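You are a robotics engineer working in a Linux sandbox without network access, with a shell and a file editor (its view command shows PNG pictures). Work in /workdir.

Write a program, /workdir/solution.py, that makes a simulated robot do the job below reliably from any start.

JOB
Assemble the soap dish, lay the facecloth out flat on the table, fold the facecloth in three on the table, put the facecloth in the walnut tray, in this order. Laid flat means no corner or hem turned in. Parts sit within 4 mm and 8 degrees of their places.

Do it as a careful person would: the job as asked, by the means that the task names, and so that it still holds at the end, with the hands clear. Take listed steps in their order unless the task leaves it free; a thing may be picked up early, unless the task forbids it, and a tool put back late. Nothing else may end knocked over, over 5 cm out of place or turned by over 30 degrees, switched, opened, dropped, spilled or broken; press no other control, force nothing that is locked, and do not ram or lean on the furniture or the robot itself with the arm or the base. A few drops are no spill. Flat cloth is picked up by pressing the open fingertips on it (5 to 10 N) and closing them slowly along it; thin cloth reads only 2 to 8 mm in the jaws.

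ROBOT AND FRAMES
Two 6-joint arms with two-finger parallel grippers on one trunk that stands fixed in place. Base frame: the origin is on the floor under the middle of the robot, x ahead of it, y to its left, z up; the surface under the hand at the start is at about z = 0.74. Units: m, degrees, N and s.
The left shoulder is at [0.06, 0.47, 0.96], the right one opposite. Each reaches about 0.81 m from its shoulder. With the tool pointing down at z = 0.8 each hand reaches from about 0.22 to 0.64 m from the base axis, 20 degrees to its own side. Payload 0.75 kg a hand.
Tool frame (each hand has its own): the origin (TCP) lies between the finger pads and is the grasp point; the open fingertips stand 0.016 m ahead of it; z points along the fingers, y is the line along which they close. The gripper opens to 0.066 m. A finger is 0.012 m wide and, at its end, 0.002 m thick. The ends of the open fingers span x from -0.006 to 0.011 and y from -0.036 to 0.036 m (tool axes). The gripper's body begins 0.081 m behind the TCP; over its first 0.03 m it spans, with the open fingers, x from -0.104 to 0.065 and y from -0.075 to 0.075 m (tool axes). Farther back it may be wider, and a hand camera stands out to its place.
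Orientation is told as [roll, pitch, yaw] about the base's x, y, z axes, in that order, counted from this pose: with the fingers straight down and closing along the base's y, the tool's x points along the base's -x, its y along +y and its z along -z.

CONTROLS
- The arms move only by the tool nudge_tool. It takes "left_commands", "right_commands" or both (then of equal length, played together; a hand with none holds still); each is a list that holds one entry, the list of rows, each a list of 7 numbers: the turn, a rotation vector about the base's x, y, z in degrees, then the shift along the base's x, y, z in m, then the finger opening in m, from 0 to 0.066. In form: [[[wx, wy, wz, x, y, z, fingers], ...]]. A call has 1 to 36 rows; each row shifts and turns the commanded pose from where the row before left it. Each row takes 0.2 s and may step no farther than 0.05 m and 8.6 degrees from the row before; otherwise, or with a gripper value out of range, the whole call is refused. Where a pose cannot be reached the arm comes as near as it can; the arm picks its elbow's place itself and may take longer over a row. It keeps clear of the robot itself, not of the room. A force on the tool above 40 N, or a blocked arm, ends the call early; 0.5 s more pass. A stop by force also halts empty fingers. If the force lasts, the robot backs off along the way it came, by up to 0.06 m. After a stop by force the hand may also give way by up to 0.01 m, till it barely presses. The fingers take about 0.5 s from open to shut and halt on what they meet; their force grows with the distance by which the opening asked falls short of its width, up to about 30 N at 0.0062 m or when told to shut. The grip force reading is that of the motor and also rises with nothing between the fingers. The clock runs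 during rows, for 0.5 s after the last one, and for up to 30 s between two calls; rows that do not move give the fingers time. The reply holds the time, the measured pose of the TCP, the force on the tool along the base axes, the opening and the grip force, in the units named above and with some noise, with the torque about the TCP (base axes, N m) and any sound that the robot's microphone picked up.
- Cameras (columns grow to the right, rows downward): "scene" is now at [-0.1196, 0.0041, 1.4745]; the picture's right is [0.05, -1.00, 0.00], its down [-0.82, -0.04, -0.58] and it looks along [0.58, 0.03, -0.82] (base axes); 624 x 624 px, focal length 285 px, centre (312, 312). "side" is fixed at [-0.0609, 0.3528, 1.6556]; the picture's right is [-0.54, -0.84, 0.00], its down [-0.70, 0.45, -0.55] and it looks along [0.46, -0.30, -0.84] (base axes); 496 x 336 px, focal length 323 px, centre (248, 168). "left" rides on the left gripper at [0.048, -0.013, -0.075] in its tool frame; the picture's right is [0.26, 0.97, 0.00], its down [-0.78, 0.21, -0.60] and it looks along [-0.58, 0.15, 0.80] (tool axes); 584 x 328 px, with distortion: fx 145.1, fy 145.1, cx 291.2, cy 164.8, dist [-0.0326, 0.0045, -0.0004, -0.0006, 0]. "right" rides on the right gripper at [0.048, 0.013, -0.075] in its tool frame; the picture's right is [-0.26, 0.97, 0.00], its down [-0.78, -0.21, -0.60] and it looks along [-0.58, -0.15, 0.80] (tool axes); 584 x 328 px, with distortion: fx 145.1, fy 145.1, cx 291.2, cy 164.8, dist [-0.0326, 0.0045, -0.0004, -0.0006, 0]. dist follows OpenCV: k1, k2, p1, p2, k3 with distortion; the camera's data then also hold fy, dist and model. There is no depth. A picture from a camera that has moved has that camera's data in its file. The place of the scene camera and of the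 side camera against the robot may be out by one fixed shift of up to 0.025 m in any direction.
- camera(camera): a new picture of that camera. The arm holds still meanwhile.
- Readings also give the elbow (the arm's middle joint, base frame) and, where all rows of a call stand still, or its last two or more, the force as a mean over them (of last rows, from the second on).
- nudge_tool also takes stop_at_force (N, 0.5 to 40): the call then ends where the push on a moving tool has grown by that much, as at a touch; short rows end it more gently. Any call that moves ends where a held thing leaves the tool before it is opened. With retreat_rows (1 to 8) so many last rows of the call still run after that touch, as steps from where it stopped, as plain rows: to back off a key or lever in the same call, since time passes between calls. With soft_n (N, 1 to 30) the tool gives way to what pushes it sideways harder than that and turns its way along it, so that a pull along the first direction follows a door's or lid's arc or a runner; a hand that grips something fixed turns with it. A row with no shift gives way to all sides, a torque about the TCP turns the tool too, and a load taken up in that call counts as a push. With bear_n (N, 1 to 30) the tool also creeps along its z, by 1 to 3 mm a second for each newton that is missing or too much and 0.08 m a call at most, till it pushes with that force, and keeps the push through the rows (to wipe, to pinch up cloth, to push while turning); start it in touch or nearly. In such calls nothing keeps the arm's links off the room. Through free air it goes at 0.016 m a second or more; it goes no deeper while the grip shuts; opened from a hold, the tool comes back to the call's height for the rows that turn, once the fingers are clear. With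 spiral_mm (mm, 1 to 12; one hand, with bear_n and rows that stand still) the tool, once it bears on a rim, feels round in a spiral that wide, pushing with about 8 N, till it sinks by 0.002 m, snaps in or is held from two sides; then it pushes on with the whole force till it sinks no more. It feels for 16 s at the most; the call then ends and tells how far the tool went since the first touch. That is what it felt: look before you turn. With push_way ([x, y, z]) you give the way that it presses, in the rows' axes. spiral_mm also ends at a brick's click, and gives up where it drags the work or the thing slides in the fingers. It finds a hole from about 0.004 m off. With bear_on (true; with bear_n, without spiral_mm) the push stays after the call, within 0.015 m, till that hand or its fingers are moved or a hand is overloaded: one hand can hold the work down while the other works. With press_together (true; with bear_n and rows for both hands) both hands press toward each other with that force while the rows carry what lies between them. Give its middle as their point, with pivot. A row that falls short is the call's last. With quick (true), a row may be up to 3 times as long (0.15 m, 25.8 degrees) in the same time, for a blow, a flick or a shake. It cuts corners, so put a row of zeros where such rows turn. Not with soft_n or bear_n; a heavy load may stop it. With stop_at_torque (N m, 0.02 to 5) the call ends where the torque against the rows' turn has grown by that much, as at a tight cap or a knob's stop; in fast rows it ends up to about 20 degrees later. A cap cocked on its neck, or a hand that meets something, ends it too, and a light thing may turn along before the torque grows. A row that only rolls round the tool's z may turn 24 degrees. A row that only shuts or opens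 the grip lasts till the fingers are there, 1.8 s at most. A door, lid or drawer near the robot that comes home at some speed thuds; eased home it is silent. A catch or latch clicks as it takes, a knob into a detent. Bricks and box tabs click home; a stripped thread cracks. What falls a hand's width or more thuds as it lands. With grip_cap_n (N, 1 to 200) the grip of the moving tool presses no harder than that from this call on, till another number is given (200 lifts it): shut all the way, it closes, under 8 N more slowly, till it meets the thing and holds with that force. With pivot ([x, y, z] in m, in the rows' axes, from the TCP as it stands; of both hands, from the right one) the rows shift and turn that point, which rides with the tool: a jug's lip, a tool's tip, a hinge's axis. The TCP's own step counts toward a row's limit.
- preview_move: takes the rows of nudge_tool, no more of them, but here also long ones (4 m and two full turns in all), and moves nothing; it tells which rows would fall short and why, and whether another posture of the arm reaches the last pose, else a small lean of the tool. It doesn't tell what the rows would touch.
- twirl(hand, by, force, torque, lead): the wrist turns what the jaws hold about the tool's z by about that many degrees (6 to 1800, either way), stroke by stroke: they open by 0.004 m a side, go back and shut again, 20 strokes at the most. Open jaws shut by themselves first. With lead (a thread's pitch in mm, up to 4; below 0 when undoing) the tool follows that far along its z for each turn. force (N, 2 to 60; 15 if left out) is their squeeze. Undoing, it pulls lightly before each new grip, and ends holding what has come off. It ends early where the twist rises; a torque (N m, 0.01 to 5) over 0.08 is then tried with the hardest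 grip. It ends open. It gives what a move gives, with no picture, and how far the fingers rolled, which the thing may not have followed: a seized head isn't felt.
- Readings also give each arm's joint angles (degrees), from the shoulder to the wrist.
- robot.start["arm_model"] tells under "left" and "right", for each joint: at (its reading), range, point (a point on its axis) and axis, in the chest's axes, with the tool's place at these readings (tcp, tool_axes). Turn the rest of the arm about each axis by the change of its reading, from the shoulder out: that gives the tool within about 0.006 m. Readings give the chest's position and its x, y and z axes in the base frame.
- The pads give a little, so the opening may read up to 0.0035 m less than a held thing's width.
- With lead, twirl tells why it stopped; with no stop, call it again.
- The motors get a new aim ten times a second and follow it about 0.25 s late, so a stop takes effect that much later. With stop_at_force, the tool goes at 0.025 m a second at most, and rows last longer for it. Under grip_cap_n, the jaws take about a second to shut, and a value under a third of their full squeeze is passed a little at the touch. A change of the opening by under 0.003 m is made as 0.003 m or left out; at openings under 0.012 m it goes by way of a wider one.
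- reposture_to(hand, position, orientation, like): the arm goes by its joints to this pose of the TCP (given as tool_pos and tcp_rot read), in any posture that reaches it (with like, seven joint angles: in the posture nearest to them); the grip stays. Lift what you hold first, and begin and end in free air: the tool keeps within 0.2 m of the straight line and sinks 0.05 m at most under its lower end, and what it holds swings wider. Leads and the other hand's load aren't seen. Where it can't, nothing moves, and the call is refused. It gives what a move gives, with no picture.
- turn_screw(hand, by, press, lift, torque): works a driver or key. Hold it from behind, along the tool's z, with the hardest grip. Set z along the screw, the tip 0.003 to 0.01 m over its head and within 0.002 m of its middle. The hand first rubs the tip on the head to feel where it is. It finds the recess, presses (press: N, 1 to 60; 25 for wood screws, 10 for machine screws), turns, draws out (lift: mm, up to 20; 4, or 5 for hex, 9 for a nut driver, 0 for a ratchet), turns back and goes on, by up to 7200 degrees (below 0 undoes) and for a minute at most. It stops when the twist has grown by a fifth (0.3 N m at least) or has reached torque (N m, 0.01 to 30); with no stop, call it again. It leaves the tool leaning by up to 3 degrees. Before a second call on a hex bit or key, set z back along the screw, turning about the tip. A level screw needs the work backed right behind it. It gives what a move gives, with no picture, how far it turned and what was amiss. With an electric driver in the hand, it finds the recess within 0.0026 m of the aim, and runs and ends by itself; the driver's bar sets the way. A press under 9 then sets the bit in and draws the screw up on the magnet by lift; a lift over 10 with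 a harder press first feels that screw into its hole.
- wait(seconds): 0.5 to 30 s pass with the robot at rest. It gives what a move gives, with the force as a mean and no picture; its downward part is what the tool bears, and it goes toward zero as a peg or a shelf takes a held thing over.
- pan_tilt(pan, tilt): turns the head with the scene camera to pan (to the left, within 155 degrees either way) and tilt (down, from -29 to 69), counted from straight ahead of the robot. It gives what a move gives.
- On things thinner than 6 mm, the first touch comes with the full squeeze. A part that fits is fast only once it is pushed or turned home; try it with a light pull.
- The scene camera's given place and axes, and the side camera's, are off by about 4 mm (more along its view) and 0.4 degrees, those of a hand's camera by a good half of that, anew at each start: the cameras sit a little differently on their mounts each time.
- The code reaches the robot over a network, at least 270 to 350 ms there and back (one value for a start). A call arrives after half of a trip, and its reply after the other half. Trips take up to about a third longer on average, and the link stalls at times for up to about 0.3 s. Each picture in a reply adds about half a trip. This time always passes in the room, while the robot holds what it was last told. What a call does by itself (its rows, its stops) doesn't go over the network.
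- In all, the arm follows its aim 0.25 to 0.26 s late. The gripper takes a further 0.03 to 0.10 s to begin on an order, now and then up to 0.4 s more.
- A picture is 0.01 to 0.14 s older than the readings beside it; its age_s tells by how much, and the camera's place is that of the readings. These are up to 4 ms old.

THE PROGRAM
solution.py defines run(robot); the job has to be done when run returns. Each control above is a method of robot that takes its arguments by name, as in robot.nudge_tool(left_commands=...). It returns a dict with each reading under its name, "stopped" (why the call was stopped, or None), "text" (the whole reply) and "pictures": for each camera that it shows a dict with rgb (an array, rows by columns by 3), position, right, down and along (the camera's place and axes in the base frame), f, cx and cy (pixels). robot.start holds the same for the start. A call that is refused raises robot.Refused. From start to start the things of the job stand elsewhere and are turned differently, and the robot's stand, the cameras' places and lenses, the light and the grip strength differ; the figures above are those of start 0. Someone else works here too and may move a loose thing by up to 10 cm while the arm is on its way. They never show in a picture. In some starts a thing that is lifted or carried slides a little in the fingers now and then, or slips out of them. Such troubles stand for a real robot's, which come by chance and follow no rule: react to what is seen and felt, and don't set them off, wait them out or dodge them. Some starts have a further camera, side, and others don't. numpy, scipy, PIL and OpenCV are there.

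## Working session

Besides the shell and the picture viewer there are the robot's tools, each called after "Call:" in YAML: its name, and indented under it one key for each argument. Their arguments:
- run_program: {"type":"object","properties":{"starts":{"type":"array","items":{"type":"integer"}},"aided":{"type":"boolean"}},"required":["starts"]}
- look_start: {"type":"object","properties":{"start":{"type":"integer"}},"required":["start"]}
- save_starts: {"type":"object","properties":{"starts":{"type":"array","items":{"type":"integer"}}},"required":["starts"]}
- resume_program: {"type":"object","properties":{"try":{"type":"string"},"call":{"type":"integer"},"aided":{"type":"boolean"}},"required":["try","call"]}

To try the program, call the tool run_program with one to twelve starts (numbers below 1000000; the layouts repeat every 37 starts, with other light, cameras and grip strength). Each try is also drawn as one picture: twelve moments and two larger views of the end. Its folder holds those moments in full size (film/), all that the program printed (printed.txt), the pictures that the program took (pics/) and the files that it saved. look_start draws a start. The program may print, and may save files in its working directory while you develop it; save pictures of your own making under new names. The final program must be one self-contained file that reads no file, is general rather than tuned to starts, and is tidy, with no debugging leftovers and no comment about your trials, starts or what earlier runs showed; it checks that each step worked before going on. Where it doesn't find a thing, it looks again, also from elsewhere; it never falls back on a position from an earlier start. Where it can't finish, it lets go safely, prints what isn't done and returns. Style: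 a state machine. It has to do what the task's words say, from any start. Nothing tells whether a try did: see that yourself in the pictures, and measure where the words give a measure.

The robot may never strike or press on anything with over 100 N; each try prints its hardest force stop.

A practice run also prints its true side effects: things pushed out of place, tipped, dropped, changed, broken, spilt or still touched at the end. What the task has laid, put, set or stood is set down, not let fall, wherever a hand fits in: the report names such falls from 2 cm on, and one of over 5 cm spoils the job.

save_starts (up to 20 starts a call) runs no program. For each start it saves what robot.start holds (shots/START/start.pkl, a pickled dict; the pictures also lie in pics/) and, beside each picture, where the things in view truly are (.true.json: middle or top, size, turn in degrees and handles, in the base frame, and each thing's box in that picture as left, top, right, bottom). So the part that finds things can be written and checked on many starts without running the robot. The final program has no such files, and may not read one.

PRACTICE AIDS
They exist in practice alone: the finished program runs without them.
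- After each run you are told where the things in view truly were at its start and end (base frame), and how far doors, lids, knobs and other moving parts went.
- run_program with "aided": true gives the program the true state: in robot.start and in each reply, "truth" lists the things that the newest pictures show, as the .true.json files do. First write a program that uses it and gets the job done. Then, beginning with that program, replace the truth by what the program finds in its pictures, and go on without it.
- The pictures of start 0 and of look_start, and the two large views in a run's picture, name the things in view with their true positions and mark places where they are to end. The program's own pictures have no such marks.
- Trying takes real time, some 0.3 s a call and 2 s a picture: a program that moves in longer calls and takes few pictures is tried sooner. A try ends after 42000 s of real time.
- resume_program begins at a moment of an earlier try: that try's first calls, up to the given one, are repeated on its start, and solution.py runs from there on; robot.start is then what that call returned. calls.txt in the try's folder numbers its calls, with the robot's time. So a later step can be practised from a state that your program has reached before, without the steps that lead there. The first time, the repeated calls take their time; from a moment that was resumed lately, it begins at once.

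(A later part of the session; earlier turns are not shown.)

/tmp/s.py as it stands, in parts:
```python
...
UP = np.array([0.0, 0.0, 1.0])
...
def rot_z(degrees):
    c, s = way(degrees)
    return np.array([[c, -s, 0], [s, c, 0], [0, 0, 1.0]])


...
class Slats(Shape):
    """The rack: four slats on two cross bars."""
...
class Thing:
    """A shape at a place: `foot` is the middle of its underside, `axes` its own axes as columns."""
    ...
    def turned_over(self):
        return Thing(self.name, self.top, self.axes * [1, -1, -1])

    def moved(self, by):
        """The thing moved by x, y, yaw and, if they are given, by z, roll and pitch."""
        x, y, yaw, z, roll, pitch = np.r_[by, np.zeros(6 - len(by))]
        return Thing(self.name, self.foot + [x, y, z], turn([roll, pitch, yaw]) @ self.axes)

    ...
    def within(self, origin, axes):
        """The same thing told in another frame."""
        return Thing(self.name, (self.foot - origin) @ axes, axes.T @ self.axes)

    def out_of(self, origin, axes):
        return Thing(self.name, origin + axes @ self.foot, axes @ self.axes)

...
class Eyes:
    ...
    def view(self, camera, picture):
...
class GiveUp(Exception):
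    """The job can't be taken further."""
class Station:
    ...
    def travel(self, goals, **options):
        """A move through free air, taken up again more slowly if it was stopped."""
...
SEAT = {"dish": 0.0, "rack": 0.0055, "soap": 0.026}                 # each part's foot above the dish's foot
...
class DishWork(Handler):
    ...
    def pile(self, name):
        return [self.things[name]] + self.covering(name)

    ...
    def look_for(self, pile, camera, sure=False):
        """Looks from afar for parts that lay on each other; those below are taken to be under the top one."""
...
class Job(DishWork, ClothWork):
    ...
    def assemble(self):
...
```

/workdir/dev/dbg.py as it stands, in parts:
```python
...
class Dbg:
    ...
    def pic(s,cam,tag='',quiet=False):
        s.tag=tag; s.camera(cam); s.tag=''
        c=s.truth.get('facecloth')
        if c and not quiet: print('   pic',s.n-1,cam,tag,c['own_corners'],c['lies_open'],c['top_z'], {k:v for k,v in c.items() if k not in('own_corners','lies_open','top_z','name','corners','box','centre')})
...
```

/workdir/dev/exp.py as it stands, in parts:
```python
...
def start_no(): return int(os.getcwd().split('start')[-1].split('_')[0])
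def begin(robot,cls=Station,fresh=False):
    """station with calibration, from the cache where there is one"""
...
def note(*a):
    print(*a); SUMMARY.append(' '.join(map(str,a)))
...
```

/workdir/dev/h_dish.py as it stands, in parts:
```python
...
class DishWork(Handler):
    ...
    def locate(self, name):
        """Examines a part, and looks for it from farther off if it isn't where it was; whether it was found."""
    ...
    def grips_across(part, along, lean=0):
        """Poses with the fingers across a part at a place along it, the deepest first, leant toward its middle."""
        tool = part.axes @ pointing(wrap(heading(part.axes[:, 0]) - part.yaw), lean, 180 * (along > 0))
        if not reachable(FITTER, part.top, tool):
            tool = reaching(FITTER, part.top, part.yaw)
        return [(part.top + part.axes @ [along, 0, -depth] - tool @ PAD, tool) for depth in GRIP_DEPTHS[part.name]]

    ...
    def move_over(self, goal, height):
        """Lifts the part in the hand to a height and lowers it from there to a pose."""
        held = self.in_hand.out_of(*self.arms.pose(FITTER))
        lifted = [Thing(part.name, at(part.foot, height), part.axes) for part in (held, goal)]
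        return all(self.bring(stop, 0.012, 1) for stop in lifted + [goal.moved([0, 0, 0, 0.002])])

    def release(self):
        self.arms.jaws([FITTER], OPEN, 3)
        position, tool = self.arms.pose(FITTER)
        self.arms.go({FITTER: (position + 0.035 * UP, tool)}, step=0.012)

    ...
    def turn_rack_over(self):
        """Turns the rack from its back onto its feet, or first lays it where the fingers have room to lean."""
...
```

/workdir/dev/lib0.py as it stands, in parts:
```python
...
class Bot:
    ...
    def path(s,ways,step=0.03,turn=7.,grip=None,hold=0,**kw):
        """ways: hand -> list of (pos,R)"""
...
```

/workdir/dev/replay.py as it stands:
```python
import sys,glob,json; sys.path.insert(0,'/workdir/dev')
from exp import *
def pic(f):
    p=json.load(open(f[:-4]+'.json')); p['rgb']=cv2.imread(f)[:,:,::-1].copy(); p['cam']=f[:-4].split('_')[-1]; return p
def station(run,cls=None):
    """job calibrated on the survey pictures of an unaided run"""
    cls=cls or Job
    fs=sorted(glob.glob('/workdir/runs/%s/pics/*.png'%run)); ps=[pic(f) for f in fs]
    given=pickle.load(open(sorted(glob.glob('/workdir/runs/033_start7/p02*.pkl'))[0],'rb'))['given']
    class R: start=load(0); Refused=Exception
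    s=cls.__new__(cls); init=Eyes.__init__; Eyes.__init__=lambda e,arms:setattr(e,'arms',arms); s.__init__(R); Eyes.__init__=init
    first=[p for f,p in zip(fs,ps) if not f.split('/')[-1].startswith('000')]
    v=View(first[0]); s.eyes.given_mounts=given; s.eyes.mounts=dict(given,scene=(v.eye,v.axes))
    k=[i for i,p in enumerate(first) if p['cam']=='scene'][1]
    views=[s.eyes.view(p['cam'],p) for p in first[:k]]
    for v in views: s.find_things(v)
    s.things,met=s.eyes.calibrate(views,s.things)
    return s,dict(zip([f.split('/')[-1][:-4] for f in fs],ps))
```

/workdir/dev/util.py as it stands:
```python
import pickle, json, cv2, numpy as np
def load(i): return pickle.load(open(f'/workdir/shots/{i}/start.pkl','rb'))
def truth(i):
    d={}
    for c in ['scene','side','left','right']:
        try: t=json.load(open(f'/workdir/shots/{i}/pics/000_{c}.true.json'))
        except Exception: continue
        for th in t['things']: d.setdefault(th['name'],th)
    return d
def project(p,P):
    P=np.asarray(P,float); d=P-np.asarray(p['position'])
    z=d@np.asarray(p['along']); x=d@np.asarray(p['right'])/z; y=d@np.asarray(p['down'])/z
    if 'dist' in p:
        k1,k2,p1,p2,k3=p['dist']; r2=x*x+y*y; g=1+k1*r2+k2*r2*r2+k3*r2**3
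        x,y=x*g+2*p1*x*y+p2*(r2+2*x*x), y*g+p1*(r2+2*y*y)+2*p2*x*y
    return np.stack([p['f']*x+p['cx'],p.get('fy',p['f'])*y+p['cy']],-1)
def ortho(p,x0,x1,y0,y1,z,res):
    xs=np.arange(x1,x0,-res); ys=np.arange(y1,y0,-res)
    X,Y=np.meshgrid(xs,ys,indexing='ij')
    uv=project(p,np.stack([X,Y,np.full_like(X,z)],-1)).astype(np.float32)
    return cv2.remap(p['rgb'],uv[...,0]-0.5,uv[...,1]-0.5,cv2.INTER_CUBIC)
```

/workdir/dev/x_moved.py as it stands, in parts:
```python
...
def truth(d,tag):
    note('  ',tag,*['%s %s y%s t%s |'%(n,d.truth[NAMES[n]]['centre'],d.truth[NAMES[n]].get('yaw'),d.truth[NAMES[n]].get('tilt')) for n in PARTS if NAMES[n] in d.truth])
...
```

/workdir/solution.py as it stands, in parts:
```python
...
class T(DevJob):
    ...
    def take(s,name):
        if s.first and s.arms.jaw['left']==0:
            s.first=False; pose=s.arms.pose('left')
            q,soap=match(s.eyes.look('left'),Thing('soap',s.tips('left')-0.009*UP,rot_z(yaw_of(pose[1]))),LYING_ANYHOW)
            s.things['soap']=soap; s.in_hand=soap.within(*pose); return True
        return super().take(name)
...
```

```bash
cd /workdir/dev && cp /tmp/s.py ../solution.py && head -40 ../runs/087_start650/log.txt && cat > t_650d.py <<'E'
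from rerun import *
s,P=station('084_start650'); T0=dict(s.things); T0['rack']=Thing('rack',T0['dish'].foot+SEAT['rack']*UP,T0['dish'].axes)
for k in ('100_left','106_left','112_scene','121_left','141_left'):
    s.things=dict(T0); s.eyes.look=lambda c:s.eyes.view(c,P[k])
    s.look_for(s.pile('dish'),P[k]['cam']); print(k,*['%s %s'%(n,t.foot) for n,t in s.things.items() if n!='walnut tray'])
E
python3 t_650d.py; cat x_drop.py | head -50
```

```text
      off [ 1.3 -0.6  0.4] held [ 2.8 -0.3 26.2] tilt 0.8 q 1.00
      off [  1.3   3.1 -11.9] held [ 3.7 -0.1 33.9] tilt 1.1 q 0.91
      off [ 1.5 -1.  -0.1] held [ 2.8  0.3 34.6] tilt 0.3 q 0.95
      dish again [ 0.8 -2.2  0. ] 0.37 of 0.41
      off [-2.3  0.7 -0.3] held [ 3.3  0.3 34.3] tilt 0.2 q 0.99
      off [ 1.2 -1.2  1. ] held [ 3.4  0.  34.9] tilt 0.2 q 1.00
== assemble pic 6 call 18 t 136.5
      soap [315.  228.5 772. ] yaw 7.2 tilt 0.0 quality 1.00
      rack [315.  225.5 751.7] yaw 8.1 tilt 0.0 quality 0.98
      dish round rack [315.9 226.1 746. ] yaw 8.1 quality 0.97
      soap [315.3 228.5 772.1] yaw 7.2 tilt 0.0 quality 0.97
      soap [315.7 228.9 772.6] yaw 7.2 tilt 0.0 quality 0.95
      off [ 0.9 -1.4 -0.1]
      off [-0.1 -0.9 -0.4] held [ 5.3  0.  24.5] tilt 0.4 q 0.96
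      off [ 1.8 -0.3  0.6] held [ 5.1  0.6 24.5] tilt 0.4 q 0.98
      off [ 0.7 -1.7  2.5] held [ 5.9  0.5 24.7] tilt 0.7 q 1.00
      dish again [0.  0.4 0.3] 0.43 of 0.41
      off [-0.8  1.2 -1.7] held [ 5.7  0.4 24.3] tilt 0.4 q 1.00
      off [ 0.8 -1.6  0.2] held [ 5.7  0.2 24.8] tilt 0.3 q 1.00
      off [ 2.8 -2.3  3.4] held [ 5.4 -0.1 24.7] tilt 0.2 q 0.94
      off [-1.5  1.6  1. ] held [ 5.5  0.4 24.6] tilt 0.2 q 1.00
      dish again [0.1 0.2 0.2] 0.40 of 0.40
      off [-0.1  0.1 -1.2] held [ 5.4 -0.  24.5] tilt 0.3 q 0.96
      off [ 0.6 -0.8  0.4] held [ 5.7  0.2 24.6] tilt 0.5 q 0.99
assemble p6 c59  put soap
== assemble pic 18 call 59 t 186.0
      soap [316.1 225.4 772.3] yaw 8.1 tilt 0.0 quality 0.99
      rack [314.9 225.8 751.9] yaw 8.3 tilt 0.0 quality 1.00
      dish round rack [315.8 226.3 746. ] yaw 8.2 quality 0.90
assemble p18 c63 
== flatten pic 19 call 63 t 193.3
   assembled dish [0.318, 0.225, 0.755] y8.0 t0 | rack [0.318, 0.224, 0.762] y8.0 t0 | soap [0.319, 0.224, 0.785] y8.0 t0 |
      looked for rack left [0.322 0.179 0.751]
      looked for dish left None
100_left soap [0.293 0.419 0.746] dish [0.322 0.179 0.746] rack [0.322 0.179 0.751] grey tray [0.304 0.318 0.74 ]
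      looked for rack left [0.323 0.175 0.751]
      looked for dish left None
   moved: grey tray [0.304 0.318 0.74 ] [0.306 0.301 0.74 ]
106_left soap [0.295 0.402 0.746] dish [0.323 0.175 0.746] rack [0.323 0.175 0.751] grey tray [0.306 0.301 0.74 ]
      looked for rack scene [0.318 0.181 0.751]
      looked for dish scene None
   moved: grey tray [0.304 0.318 0.74 ] [0.309 0.284 0.74 ]
112_scene soap [0.299 0.385 0.746] dish [0.318 0.181 0.746] rack [0.318 0.181 0.751] grey tray [0.309 0.284 0.74 ]
      looked for rack left [0.321 0.177 0.751]
      looked for dish left None
   moved: grey tray [0.304 0.318 0.74 ] [0.305 0.31  0.74 ]
121_left soap [0.294 0.411 0.746] dish [0.321 0.177 0.746] rack [0.321 0.177 0.751] grey tray [0.305 0.31  0.74 ]
      looked for rack left [0.323 0.177 0.751]
      looked for dish left None
   moved: grey tray [0.304 0.318 0.74 ] [0.305 0.309 0.74 ]
141_left soap [0.294 0.411 0.746] dish [0.323 0.177 0.746] rack [0.323 0.177 0.751] grey tray [0.305 0.309 0.74 ]
import sys; sys.path.insert(0,'/workdir/dev')
from exp import *
WHEN={127:('over',0),125:('lay',3),124:('half',0),121:('rise',0),120:('lay',2),118:('lay',5),110:('over',0),109:('half',0)}
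class Drop(DevJob):
    dropped=False
    def carry(self,paths,**k):
        if not self.dropped and list(paths)==['right'] and self.arms.robot.tag=='put_away':
            how,n=WHEN[start_no()]; path=paths['right']; cut=None
            if how=='rise' and len(path)==3: cut=path[:2]
            if how=='half' and len(path)==2: cut=path[:1]
            if how=='over' and len(path)==2: cut=path
            if how=='lay' and len(path)==6: cut=path[:n]
            if cut:
                self.dropped=True; super().carry({'right':cut},**k); self.arms.jaws(['right'],0.03,1); self.arms.wait(0.5); self.arms.jaws(['right'],0.0,2); self.acts+=' DROP'
                return False
        return super().carry(paths,**k)
@quiet
def run(robot):
    d,s=resume(robot,'046',Drop)
    s.assembled=True; s.share_open=1.0
    s.run('put_away')
```

```bash
cd /workdir/dev && cat > x_mix.py <<'E'
import sys; sys.path.insert(0,'/workdir/dev')
from exp import *
from x_moved import truth
CASE={0:('rim',0.135,0),2:('rim',0.142,4),4:('rim',0.152,0),11:('rim',0.128,-10),1:('askew',0.012,0),5:('askew',-0.01,8),8:('askew',0.02,-6),3:('over',),6:('over',),18:('over',),27:('table',),34:('empty',)}
class T(DevJob):
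    acts=''; spoil=False
    def grip_pose(s,name):
        if s.spoil:
            part=s.things[name]; return s.grips_across(part,np.copysign(Slats.BAR,part.axes[0,0]),40)[0]
        return super().grip_pose(name)
    def look_for(s,pile,camera,sure=False):
        super().look_for(pile,camera,sure); s.acts+=' look_'+camera
    def lay_aside(s,name,h):
        super().lay_aside(name,h); d=s.arms.robot; d.pic('left','aside',True); truth(d,'aside')
    def swing_over(s,lean):
        s.acts+=' SWING'; return super().swing_over(lean)
    def flatten(s):
        s.arms.robot.pic('scene','end',True); raise GiveUp('assembled')
    def shift(s,name,goal,h=0.8):
        s.locate(name)
        if s.take(name): s.move_over(goal,h)
        s.release()
@quiet
def run(robot):
    d,s=begin(robot,T); how,*arg=CASE[start_no()]
    d.extra=lambda:dict(mounts=s.eyes.mounts,given=s.eyes.given_mounts,offsets=s.arms.offsets,things=dict(s.things),friction=s.arms.friction)
    s.MOST_VISITS=dict(s.MOST_VISITS,assemble=9,explore=1)
    s.travel(ASIDE); s.locate('dish'); tray,dish=s.things['grey tray'],s.things['dish']; yaw=tray.yaw
    if how=='rim':
        s.assemble(); s.shift('soap',Thing('soap',at(tray.foot[:2]+arg[0]*way(yaw+90),TRAY_FLOOR+0.003),rot_z(yaw+arg[1])))
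    if how=='askew':
        s.shift('rack',Thing('rack',at(dish.foot[:2]+arg[0]*way(yaw+90),TRAY_FLOOR+0.016),rot_z(yaw+arg[1]))); s.locate('rack'); r=s.things['rack']
        s.shift('soap',Thing('soap',r.top+0.001*UP,rot_z(r.yaw)),0.81)
    if how=='over':
        s.locate('rack'); s.spoil=True; s.turn_rack_over(); s.spoil=False
        s.locate('rack'); r=s.things['rack']; note('on its back',r.on_its_back)
        if s.take('rack'): s.move_over(Thing('rack',at(dish.foot,TRAY_FLOOR+0.012),rot_z(dish.yaw)).turned_over(),0.81)
        s.release()
    if how=='table':
        s.assemble(); s.shift('soap',Thing('soap',at(tray.foot[:2]+0.2*way(yaw-90),TABLE),rot_z(yaw+30)),0.79)
    if how=='empty':
        s.assemble(); s.things['dish']=dish.moved([0.03,0.085,10]); s.things['rack']=s.things['rack'].within(dish.foot,dish.axes).out_of(s.things['dish'].foot,s.things['dish'].axes)
    d.pic('left','mess',True); truth(d,'mess %s'%(CASE[start_no()],))
    try: s.run('assemble')
    except GiveUp as e: truth(d,str(e))
E
python3 -c "import x_mix" && cp x_mix.py ../solution.py
```

```text
(no output)
```

Call:
run_program:
  starts: [0,2,4,11,1,5,8,3,6,18,27,34]
  aided: true

```text
start 0: the program ran to its end; ended at 125 s after 91 calls; force stops 0; side effects: none; picture: runs/089_start0/film.png
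truly, at the start (base frame, m): china soap dish middle [0.283, 0.198, 0.755], turned -1.0 degrees; bamboo soap rack middle [0.284, 0.298, 0.756], turned -1.0 degrees; pink rose soap middle [0.285, 0.386, 0.758], turned -1.0 degrees; facecloth middle [0.536, 0.316, 0.757], its own corners [[0.64, 0.279, 0.753], [0.553, 0.354, 0.742], [0.555, 0.388, 0.756], [0.485, 0.198, 0.743]], 35% lying open; table top [0.588, -0.128, 0.74], turned 90.0 degrees; walnut tray top [0.416, -0.32, 0.746], turned 74.0 degrees; grey soap tray middle [0.284, 0.286, 0.746], turned -91.0 degrees; walnut tray middle [0.416, -0.32, 0.753], turned -106.0 degrees
truly, at the end (base frame, m): china soap dish middle [0.283, 0.195, 0.755], turned -1.0 degrees; bamboo soap rack middle [0.281, 0.195, 0.762], turned 0.0 degrees; pink rose soap middle [0.281, 0.196, 0.785], turned 0.0 degrees; facecloth middle [0.536, 0.316, 0.757], its own corners [[0.64, 0.279, 0.753], [0.553, 0.354, 0.742], [0.555, 0.388, 0.756], [0.485, 0.198, 0.743]], 35% lying open; table top [0.588, -0.128, 0.74], turned 90.0 degrees; walnut tray top [0.416, -0.32, 0.746], turned 74.0 degrees
   mess ('rim', 0.135, 0) dish [0.283, 0.195, 0.755] y-1.0 t0 | rack [0.281, 0.195, 0.762] y0.0 t0 | soap [0.287, 0.416, 0.763] y-1.0 t13 |
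assemble p16 c86  put soap
assemble p24 c90 
   assembled dish [0.283, 0.195, 0.755] y-1.0 t0 | rack [0.281, 0.195, 0.762] y0.0 t0 | soap [0.281, 0.196, 0.785] y0.0 t0 |

start 2: the program ran to its end; ended at 128 s after 91 calls; force stops 0; side effects: none; picture: runs/089_start2/film.png
truly, at the start (base frame, m): china soap dish middle [0.286, 0.238, 0.755], turned 2.0 degrees; bamboo soap rack middle [0.3, 0.353, 0.756], turned -173.0 degrees; pink rose soap middle [0.28, 0.426, 0.758], turned 2.0 degrees; facecloth middle [0.541, 0.34, 0.758], its own corners [[0.65, 0.362, 0.763], [0.539, 0.389, 0.743], [0.528, 0.413, 0.768], [0.479, 0.19, 0.743]], 36% lying open; table top [0.588, -0.129, 0.74], turned 90.0 degrees; walnut tray top [0.387, -0.327, 0.746], turned 83.0 degrees; grey soap tray middle [0.283, 0.326, 0.746], turned -88.0 degrees; walnut tray middle [0.387, -0.327, 0.753], turned -97.0 degrees
truly, at the end (base frame, m): china soap dish middle [0.286, 0.235, 0.755], turned 2.0 degrees; bamboo soap rack middle [0.286, 0.235, 0.762], turned -178.0 degrees; pink rose soap middle [0.286, 0.235, 0.785], turned 2.0 degrees; facecloth middle [0.541, 0.34, 0.758], its own corners [[0.65, 0.362, 0.763], [0.539, 0.389, 0.743], [0.528, 0.413, 0.768], [0.479, 0.19, 0.743]], 36% lying open; table top [0.588, -0.129, 0.74], turned 90.0 degrees; walnut tray top [0.387, -0.327, 0.746], turned 83.0 degrees
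   mess ('rim', 0.142, 4) dish [0.286, 0.235, 0.755] y2.0 t0 | rack [0.286, 0.235, 0.762] y-178.0 t0 | soap [0.28, 0.467, 0.765] y6.0 t0 |
assemble p16 c86  put soap
assemble p24 c90 
   assembled dish [0.286, 0.235, 0.755] y2.0 t0 | rack [0.286, 0.235, 0.762] y-178.0 t0 | soap [0.286, 0.235, 0.785] y2.0 t0 |

start 4: the program ran to its end; ended at 182 s after 137 calls; force stops 0; side effects: none; picture: runs/089_start4/film.png
truly, at the start (base frame, m): china soap dish middle [0.298, 0.232, 0.755], turned -4.0 degrees; bamboo soap rack middle [0.305, 0.331, 0.756], turned -4.0 degrees; pink rose soap middle [0.311, 0.419, 0.758], turned -4.0 degrees; facecloth middle [0.539, 0.309, 0.757], its own corners [[0.655, 0.307, 0.746], [0.544, 0.357, 0.743], [0.537, 0.38, 0.762], [0.458, 0.172, 0.744]], 36% lying open; table top [0.588, -0.129, 0.74], turned 90.0 degrees; walnut tray top [0.412, -0.357, 0.746], turned 89.0 degrees; grey soap tray middle [0.304, 0.319, 0.746], turned -94.0 degrees; walnut tray middle [0.412, -0.357, 0.753], turned -91.0 degrees
truly, at the end (base frame, m): china soap dish middle [0.298, 0.229, 0.755], turned -4.0 degrees; bamboo soap rack middle [0.298, 0.23, 0.762], turned -3.0 degrees; pink rose soap middle [0.297, 0.229, 0.785], turned -3.0 degrees; facecloth middle [0.539, 0.309, 0.757], its own corners [[0.655, 0.307, 0.746], [0.544, 0.357, 0.743], [0.537, 0.38, 0.762], [0.458, 0.172, 0.744]], 36% lying open; table top [0.588, -0.129, 0.74], turned 90.0 degrees; walnut tray top [0.412, -0.357, 0.746], turned 89.0 degrees
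   mess ('rim', 0.152, 0) dish [0.298, 0.229, 0.755] y-4.0 t0 | rack [0.298, 0.229, 0.762] y-4.0 t0 | soap [0.313, 0.479, 0.76] y-4.0 t23 |
assemble p16 c68  put soap
assemble p19 c103  put soap
assemble p29 c132  put soap
assemble p37 c136 
   assembled dish [0.298, 0.229, 0.755] y-4.0 t0 | rack [0.298, 0.23, 0.762] y-3.0 t0 | soap [0.297, 0.229, 0.785] y-3.0 t0 |

start 11: the program ran to its end; ended at 129 s after 91 calls; force stops 0; side effects: none; picture: runs/089_start11/film.png
truly, at the start (base frame, m): china soap dish middle [0.293, 0.243, 0.755], turned 2.0 degrees; bamboo soap rack middle [0.333, 0.325, 0.754], turned -2.0 degrees; pink rose soap middle [0.285, 0.431, 0.758], turned 2.0 degrees; facecloth middle [0.588, 0.295, 0.757], its own corners [[0.707, 0.278, 0.743], [0.597, 0.341, 0.743], [0.595, 0.371, 0.762], [0.503, 0.163, 0.743]], 36% lying open; table top [0.588, -0.128, 0.74], turned 90.0 degrees; walnut tray top [0.435, -0.373, 0.746], turned 83.0 degrees; grey soap tray middle [0.289, 0.331, 0.746], turned -88.0 degrees; walnut tray middle [0.435, -0.373, 0.753], turned -97.0 degrees
truly, at the end (base frame, m): china soap dish middle [0.293, 0.24, 0.755], turned 2.0 degrees; bamboo soap rack middle [0.293, 0.24, 0.762], turned 3.0 degrees; pink rose soap middle [0.293, 0.24, 0.785], turned 3.0 degrees; facecloth middle [0.588, 0.295, 0.757], its own corners [[0.707, 0.278, 0.743], [0.597, 0.341, 0.743], [0.595, 0.371, 0.762], [0.503, 0.163, 0.743]], 36% lying open; table top [0.588, -0.128, 0.74], turned 90.0 degrees; walnut tray top [0.435, -0.373, 0.746], turned 83.0 degrees
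   mess ('rim', 0.128, -10) dish [0.293, 0.24, 0.755] y2.0 t0 | rack [0.293, 0.24, 0.762] y3.0 t0 | soap [0.283, 0.458, 0.763] y-4.0 t10 |
assemble p16 c86  put soap
assemble p24 c90 
   assembled dish [0.293, 0.24, 0.755] y2.0 t0 | rack [0.293, 0.24, 0.762] y3.0 t0 | soap [0.293, 0.24, 0.785] y3.0 t0 |

start 1: the program ran to its end; ended at 196 s after 82 calls; force stops 0; side effects: none; picture: runs/089_start1/film.png
truly, at the start (base frame, m): china soap dish middle [0.271, 0.165, 0.755], turned 0.0 degrees; bamboo soap rack middle [0.271, 0.265, 0.756], turned 0.0 degrees; pink rose soap middle [0.27, 0.353, 0.758], turned 0.0 degrees; facecloth middle [0.524, 0.217, 0.757], its own corners [[0.64, 0.216, 0.746], [0.529, 0.264, 0.743], [0.527, 0.277, 0.759], [0.442, 0.08, 0.743]], 35% lying open; table top [0.588, -0.178, 0.74], turned 90.0 degrees; walnut tray top [0.386, -0.408, 0.746], turned 92.0 degrees; grey soap tray middle [0.271, 0.253, 0.746], turned -90.0 degrees
truly, at the end (base frame, m): china soap dish middle [0.271, 0.165, 0.755], turned 0.0 degrees; bamboo soap rack middle [0.271, 0.173, 0.769], turned 0.0 degrees; pink rose soap middle [0.272, 0.122, 0.774], turned 0.0 degrees; facecloth middle [0.524, 0.217, 0.757], its own corners [[0.64, 0.216, 0.746], [0.529, 0.264, 0.743], [0.527, 0.277, 0.759], [0.442, 0.08, 0.743]], 35% lying open; table top [0.588, -0.178, 0.74], turned 90.0 degrees; walnut tray top [0.386, -0.408, 0.746], turned 92.0 degrees; grey soap tray middle [0.271, 0.253, 0.746], turned -90.0 degrees; walnut tray middle [0.386, -0.408, 0.753], turned -88.0 degrees
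   mess ('askew', 0.012, 0) dish [0.271, 0.165, 0.755] y0.0 t0 | rack [0.271, 0.173, 0.769] y0.0 t14 | soap [0.27, 0.149, 0.786] y-1.0 t14 |
assemble p13 c61  look_left look_scene
explore p18 c69 
assemble p22 c82  look_left look_scene
   explore dish [0.271, 0.165, 0.755] y0.0 t0 | rack [0.271, 0.173, 0.769] y0.0 t14 | soap [0.272, 0.122, 0.774] y0.0 t61 |

start 5: the program ran to its end; ended at 249 s after 132 calls; force stops 0; side effects: none; picture: runs/089_start5/film.png
truly, at the start (base frame, m): china soap dish middle [0.304, 0.111, 0.755], turned 2.0 degrees; bamboo soap rack middle [0.3, 0.211, 0.756], turned 2.0 degrees; pink rose soap middle [0.297, 0.299, 0.758], turned 2.0 degrees; facecloth middle [0.521, 0.145, 0.757], its own corners [[0.62, 0.116, 0.771], [0.537, 0.179, 0.742], [0.547, 0.207, 0.762], [0.458, 0.026, 0.743]], 34% lying open; table top [0.588, -0.229, 0.74], turned 90.0 degrees; walnut tray top [0.384, -0.415, 0.746], turned 85.0 degrees; grey soap tray middle [0.3, 0.199, 0.746], turned -88.0 degrees; walnut tray middle [0.384, -0.415, 0.753], turned -95.0 degrees
truly, at the end (base frame, m): china soap dish middle [0.304, 0.107, 0.755], turned 3.0 degrees; bamboo soap rack middle [0.305, 0.107, 0.762], turned 3.0 degrees; pink rose soap middle [0.286, 0.177, 0.769], turned 1.0 degrees; facecloth middle [0.521, 0.145, 0.757], its own corners [[0.62, 0.116, 0.771], [0.537, 0.179, 0.742], [0.547, 0.207, 0.762], [0.458, 0.026, 0.743]], 34% lying open; table top [0.588, -0.229, 0.74], turned 90.0 degrees; walnut tray top [0.384, -0.415, 0.746], turned 85.0 degrees; grey soap tray middle [0.301, 0.199, 0.746], turned -88.0 degrees; walnut tray middle [0.384, -0.415, 0.753], turned -95.0 degrees
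   mess ('askew', -0.01, 8) dish [0.304, 0.11, 0.755] y2.0 t0 | rack [0.303, 0.1, 0.77] y8.0 t14 | soap [0.286, 0.177, 0.769] y1.0 t90 |
assemble p13 c80  put rack
assemble p22 c96  look_left look_scene
explore p28 c110 
assemble p36 c132  look_left look_scene
   explore dish [0.304, 0.107, 0.755] y3.0 t0 | rack [0.305, 0.107, 0.762] y3.0 t0 | soap [0.286, 0.177, 0.769] y1.0 t90 |

start 8: the program ran to its end; ended at 186 s after 131 calls; force stops 0; side effects: none; picture: runs/089_start8/film.png
truly, at the start (base frame, m): china soap dish middle [0.255, 0.154, 0.755], turned -5.0 degrees; bamboo soap rack middle [0.263, 0.254, 0.756], turned -5.0 degrees; pink rose soap middle [0.27, 0.342, 0.758], turned -5.0 degrees; facecloth middle [0.506, 0.29, 0.757], its own corners [[0.621, 0.295, 0.744], [0.508, 0.332, 0.743], [0.512, 0.355, 0.762], [0.431, 0.147, 0.743]], 35% lying open; table top [0.538, -0.178, 0.74], turned 90.0 degrees; walnut tray top [0.395, -0.378, 0.746], turned 88.0 degrees; grey soap tray middle [0.262, 0.242, 0.746], turned -95.0 degrees; walnut tray middle [0.395, -0.378, 0.753], turned -92.0 degrees
truly, at the end (base frame, m): china soap dish middle [0.255, 0.151, 0.755], turned -4.0 degrees; bamboo soap rack middle [0.255, 0.152, 0.762], turned -4.0 degrees; pink rose soap middle [0.255, 0.15, 0.785], turned -4.0 degrees; facecloth middle [0.506, 0.29, 0.757], its own corners [[0.621, 0.295, 0.744], [0.508, 0.332, 0.743], [0.512, 0.355, 0.762], [0.431, 0.147, 0.743]], 35% lying open; table top [0.538, -0.178, 0.74], turned 90.0 degrees; walnut tray top [0.395, -0.378, 0.746], turned 88.0 degrees; walnut tray middle [0.395, -0.378, 0.753], turned -92.0 degrees
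   mess ('askew', 0.02, -6) dish [0.255, 0.154, 0.755] y-5.0 t0 | rack [0.264, 0.255, 0.756] y-5.0 t0 | soap [0.263, 0.256, 0.779] y-6.0 t0 |
   aside dish [0.255, 0.154, 0.755] y-5.0 t0 | rack [0.264, 0.255, 0.756] y-5.0 t0 | soap [0.269, 0.339, 0.759] y-5.0 t0 |
assemble p10 c65  soap off
assemble p17 c97  put rack
assemble p26 c126  put soap
assemble p34 c130 
   assembled dish [0.255, 0.151, 0.755] y-4.0 t0 | rack [0.255, 0.152, 0.762] y-4.0 t0 | soap [0.255, 0.15, 0.785] y-4.0 t0 |

start 3: the program ran to its end; ended at 270 s after 157 calls; force stops 0; side effects: none; picture: runs/089_start3/film.png
truly, at the start (base frame, m): china soap dish middle [0.289, 0.099, 0.755], turned 3.0 degrees; bamboo soap rack middle [0.283, 0.199, 0.756], turned 3.0 degrees; pink rose soap middle [0.278, 0.287, 0.758], turned 3.0 degrees; facecloth middle [0.533, 0.24, 0.757], its own corners [[0.652, 0.215, 0.747], [0.547, 0.288, 0.743], [0.497, 0.37, 0.764], [0.451, 0.122, 0.743]], 38% lying open; table top [0.588, -0.229, 0.74], turned 90.0 degrees; walnut tray top [0.397, -0.441, 0.746], turned 69.0 degrees; grey soap tray middle [0.284, 0.187, 0.746], turned -87.0 degrees
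truly, at the end (base frame, m): china soap dish middle [0.289, 0.097, 0.755], turned 3.0 degrees; bamboo soap rack middle [0.288, 0.097, 0.762], turned 3.0 degrees; pink rose soap middle [0.288, 0.095, 0.785], turned 4.0 degrees; facecloth middle [0.533, 0.24, 0.757], its own corners [[0.652, 0.215, 0.747], [0.547, 0.288, 0.743], [0.497, 0.37, 0.764], [0.451, 0.122, 0.743]], 38% lying open; table top [0.588, -0.229, 0.74], turned 90.0 degrees; walnut tray top [0.397, -0.441, 0.746], turned 69.0 degrees; walnut tray middle [0.397, -0.441, 0.753], turned -111.0 degrees
on its back True
   mess ('over',) dish [0.289, 0.099, 0.755] y3.0 t0 | rack [0.289, 0.1, 0.762] y3.0 t180 | soap [0.276, 0.289, 0.758] y5.0 t0 |
   aside dish [0.288, 0.1, 0.755] y3.0 t0 | rack [0.28, 0.201, 0.76] y3.0 t180 | soap [0.276, 0.289, 0.758] y5.0 t0 |
assemble p10 c69 
assemble p17 c88  SWING
assemble p20 c120  put rack
assemble p29 c152  put soap
assemble p38 c156 
   assembled dish [0.289, 0.097, 0.755] y3.0 t0 | rack [0.288, 0.097, 0.762] y3.0 t0 | soap [0.288, 0.095, 0.785] y4.0 t0 |

start 6: the program ran to its end; ended at 290 s after 182 calls; force stops 0; side effects: none; picture: runs/089_start6/film.png
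truly, at the start (base frame, m): china soap dish middle [0.294, 0.104, 0.755], turned -7.0 degrees; bamboo soap rack middle [0.307, 0.203, 0.756], turned -7.0 degrees; pink rose soap middle [0.296, 0.29, 0.758], turned 129.0 degrees; facecloth middle [0.548, 0.168, 0.758], its own corners [[0.664, 0.18, 0.746], [0.544, 0.222, 0.743], [0.546, 0.239, 0.763], [0.504, 0.015, 0.743]], 34% lying open; table top [0.588, -0.229, 0.74], turned 90.0 degrees; walnut tray top [0.411, -0.438, 0.746], turned 76.0 degrees; grey soap tray middle [0.305, 0.192, 0.746], turned -97.0 degrees; walnut tray middle [0.411, -0.438, 0.753], turned -104.0 degrees
truly, at the end (base frame, m): china soap dish middle [0.293, 0.104, 0.755], turned -6.0 degrees; bamboo soap rack middle [0.293, 0.104, 0.762], turned -6.0 degrees; pink rose soap middle [0.292, 0.103, 0.785], turned 175.0 degrees; facecloth middle [0.547, 0.168, 0.758], its own corners [[0.664, 0.18, 0.746], [0.544, 0.222, 0.743], [0.542, 0.238, 0.762], [0.504, 0.015, 0.743]], 34% lying open; table top [0.588, -0.229, 0.74], turned 90.0 degrees; walnut tray top [0.411, -0.438, 0.746], turned 76.0 degrees; walnut tray middle [0.411, -0.438, 0.753], turned -104.0 degrees
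on its back True
   mess ('over',) dish [0.294, 0.104, 0.755] y-7.0 t0 | rack [0.293, 0.105, 0.762] y-7.0 t180 | soap [0.291, 0.292, 0.758] y131.0 t0 |
   aside dish [0.294, 0.105, 0.755] y-7.0 t0 | rack [0.303, 0.192, 0.758] y-7.0 t178 | soap [0.291, 0.292, 0.758] y131.0 t0 |
assemble p10 c69 
assemble p17 c88  SWING
assemble p20 c120  put rack
assemble p29 c136  put soap
assemble p32 c177  put soap
assemble p44 c181 
   assembled dish [0.293, 0.104, 0.755] y-6.0 t0 | rack [0.293, 0.104, 0.762] y-6.0 t0 | soap [0.292, 0.103, 0.785] y175.0 t0 |

start 18: the program ran to its end; ended at 322 s after 193 calls; force stops 0; side effects: none; picture: runs/089_start18/film.png
truly, at the start (base frame, m): china soap dish middle [0.264, 0.059, 0.755], turned 7.0 degrees; bamboo soap rack middle [0.252, 0.158, 0.756], turned 7.0 degrees; pink rose soap middle [0.241, 0.246, 0.758], turned 7.0 degrees; facecloth middle [0.494, 0.168, 0.757], its own corners [[0.607, 0.157, 0.744], [0.498, 0.213, 0.743], [0.438, 0.293, 0.772], [0.414, 0.03, 0.743]], 38% lying open; table top [0.538, -0.279, 0.74], turned 90.0 degrees; walnut tray top [0.396, -0.516, 0.746], turned 92.0 degrees; grey soap tray middle [0.253, 0.147, 0.746], turned -83.0 degrees
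truly, at the end (base frame, m): china soap dish middle [0.265, 0.054, 0.755], turned 8.0 degrees; bamboo soap rack middle [0.265, 0.053, 0.762], turned 8.0 degrees; pink rose soap middle [0.264, 0.052, 0.785], turned 7.0 degrees; facecloth middle [0.494, 0.168, 0.757], its own corners [[0.607, 0.157, 0.744], [0.498, 0.213, 0.743], [0.438, 0.293, 0.772], [0.414, 0.03, 0.743]], 38% lying open; table top [0.538, -0.279, 0.74], turned 90.0 degrees; walnut tray top [0.396, -0.516, 0.746], turned 92.0 degrees; walnut tray middle [0.396, -0.516, 0.753], turned -88.0 degrees
on its back True
   mess ('over',) dish [0.264, 0.059, 0.755] y7.0 t0 | rack [0.263, 0.06, 0.762] y7.0 t180 | soap [0.239, 0.248, 0.758] y8.0 t0 |
   aside dish [0.264, 0.058, 0.755] y8.0 t0 | rack [0.253, 0.158, 0.759] y7.0 t180 | soap [0.239, 0.248, 0.758] y8.0 t0 |
assemble p10 c69 
assemble p17 c86  SWING
assemble p20 c108  SWING
assemble p24 c127  put rack
assemble p28 c159  put rack
assemble p37 c188  put soap
assemble p45 c192 
   assembled dish [0.265, 0.054, 0.755] y8.0 t0 | rack [0.265, 0.053, 0.762] y8.0 t0 | soap [0.264, 0.052, 0.785] y7.0 t0 |

start 27: the program ran to its end; ended at 132 s after 91 calls; force stops 0; side effects: none; picture: runs/089_start27/film.png
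truly, at the start (base frame, m): china soap dish middle [0.257, 0.184, 0.755], turned 4.0 degrees; bamboo soap rack middle [0.25, 0.284, 0.756], turned 4.0 degrees; pink rose soap middle [0.243, 0.371, 0.758], turned 4.0 degrees; facecloth middle [0.517, 0.257, 0.76], its own corners [[0.614, 0.28, 0.756], [0.512, 0.312, 0.743], [0.532, 0.344, 0.766], [0.456, 0.144, 0.743]], 28% lying open; table top [0.538, -0.178, 0.74], turned 90.0 degrees; walnut tray top [0.4, -0.416, 0.746], turned 66.0 degrees; grey soap tray middle [0.251, 0.272, 0.746], turned -86.0 degrees; walnut tray middle [0.4, -0.416, 0.753], turned -114.0 degrees
truly, at the end (base frame, m): china soap dish middle [0.257, 0.181, 0.755], turned 4.0 degrees; bamboo soap rack middle [0.258, 0.18, 0.762], turned 4.0 degrees; pink rose soap middle [0.257, 0.18, 0.785], turned 5.0 degrees; facecloth middle [0.517, 0.257, 0.76], its own corners [[0.614, 0.28, 0.756], [0.512, 0.312, 0.743], [0.532, 0.344, 0.766], [0.456, 0.144, 0.743]], 28% lying open; table top [0.538, -0.178, 0.74], turned 90.0 degrees; walnut tray top [0.4, -0.416, 0.746], turned 66.0 degrees; walnut tray middle [0.4, -0.416, 0.753], turned -114.0 degrees
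   mess ('table',) dish [0.257, 0.181, 0.755] y4.0 t0 | rack [0.258, 0.18, 0.762] y4.0 t0 | soap [0.265, 0.069, 0.752] y35.0 t0 |
assemble p16 c86  put soap
assemble p24 c90 
   assembled dish [0.257, 0.181, 0.755] y4.0 t0 | rack [0.258, 0.18, 0.762] y4.0 t0 | soap [0.257, 0.18, 0.785] y5.0 t0 |

start 34: the program ran to its end; ended at 130 s after 88 calls; force stops 0; side effects: none; picture: runs/089_start34/film.png
truly, at the start (base frame, m): china soap dish middle [0.28, 0.247, 0.755], turned -5.0 degrees; bamboo soap rack middle [0.289, 0.346, 0.756], turned -5.0 degrees; pink rose soap middle [0.265, 0.428, 0.758], turned 177.0 degrees; facecloth middle [0.567, 0.328, 0.757], its own corners [[0.676, 0.285, 0.743], [0.582, 0.365, 0.742], [0.598, 0.399, 0.76], [0.506, 0.216, 0.743]], 35% lying open; table top [0.588, -0.129, 0.74], turned 90.0 degrees; walnut tray top [0.394, -0.366, 0.746], turned 98.0 degrees; grey soap tray middle [0.288, 0.334, 0.746], turned -95.0 degrees; walnut tray middle [0.394, -0.366, 0.753], turned -82.0 degrees
truly, at the end (base frame, m): china soap dish middle [0.279, 0.243, 0.755], turned -5.0 degrees; bamboo soap rack middle [0.279, 0.243, 0.762], turned -5.0 degrees; pink rose soap middle [0.278, 0.242, 0.785], turned 175.0 degrees; facecloth middle [0.567, 0.328, 0.757], its own corners [[0.676, 0.285, 0.743], [0.582, 0.365, 0.742], [0.598, 0.399, 0.76], [0.506, 0.216, 0.743]], 35% lying open; table top [0.588, -0.129, 0.74], turned 90.0 degrees; walnut tray top [0.394, -0.366, 0.746], turned 98.0 degrees
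   mess ('empty',) dish [0.28, 0.243, 0.755] y-5.0 t0 | rack [0.279, 0.243, 0.762] y-5.0 t0 | soap [0.265, 0.428, 0.758] y177.0 t0 |
assemble p11 c83  look_left put soap
assemble p25 c87 
   assembled dish [0.279, 0.243, 0.755] y-5.0 t0 | rack [0.279, 0.243, 0.762] y-5.0 t0 | soap [0.278, 0.242, 0.785] y175.0 t0 |
```

```bash
cd /workdir && cp /tmp/s.py solution.py && md5sum solution.py
```

```text
c9e8f59e96f5c3c3cabee0bbf2df822c  solution.py
```

```bash
cd /workdir && md5sum solution.py /tmp/s.py && wc -l solution.py && python3 -m py_compile solution.py && grep -n "open(\|pickle\|imwrite\|np.save\|truth\|# DEV\|# JOIN" solution.py | head -20; ls; ls tries 2>/dev/null | tail -5
```

```text
c9e8f59e96f5c3c3cabee0bbf2df822c  solution.py
c9e8f59e96f5c3c3cabee0bbf2df822c  /tmp/s.py
1940 solution.py
__pycache__
cal
dev
pics
runs
shots
solution.py
start0
view
```

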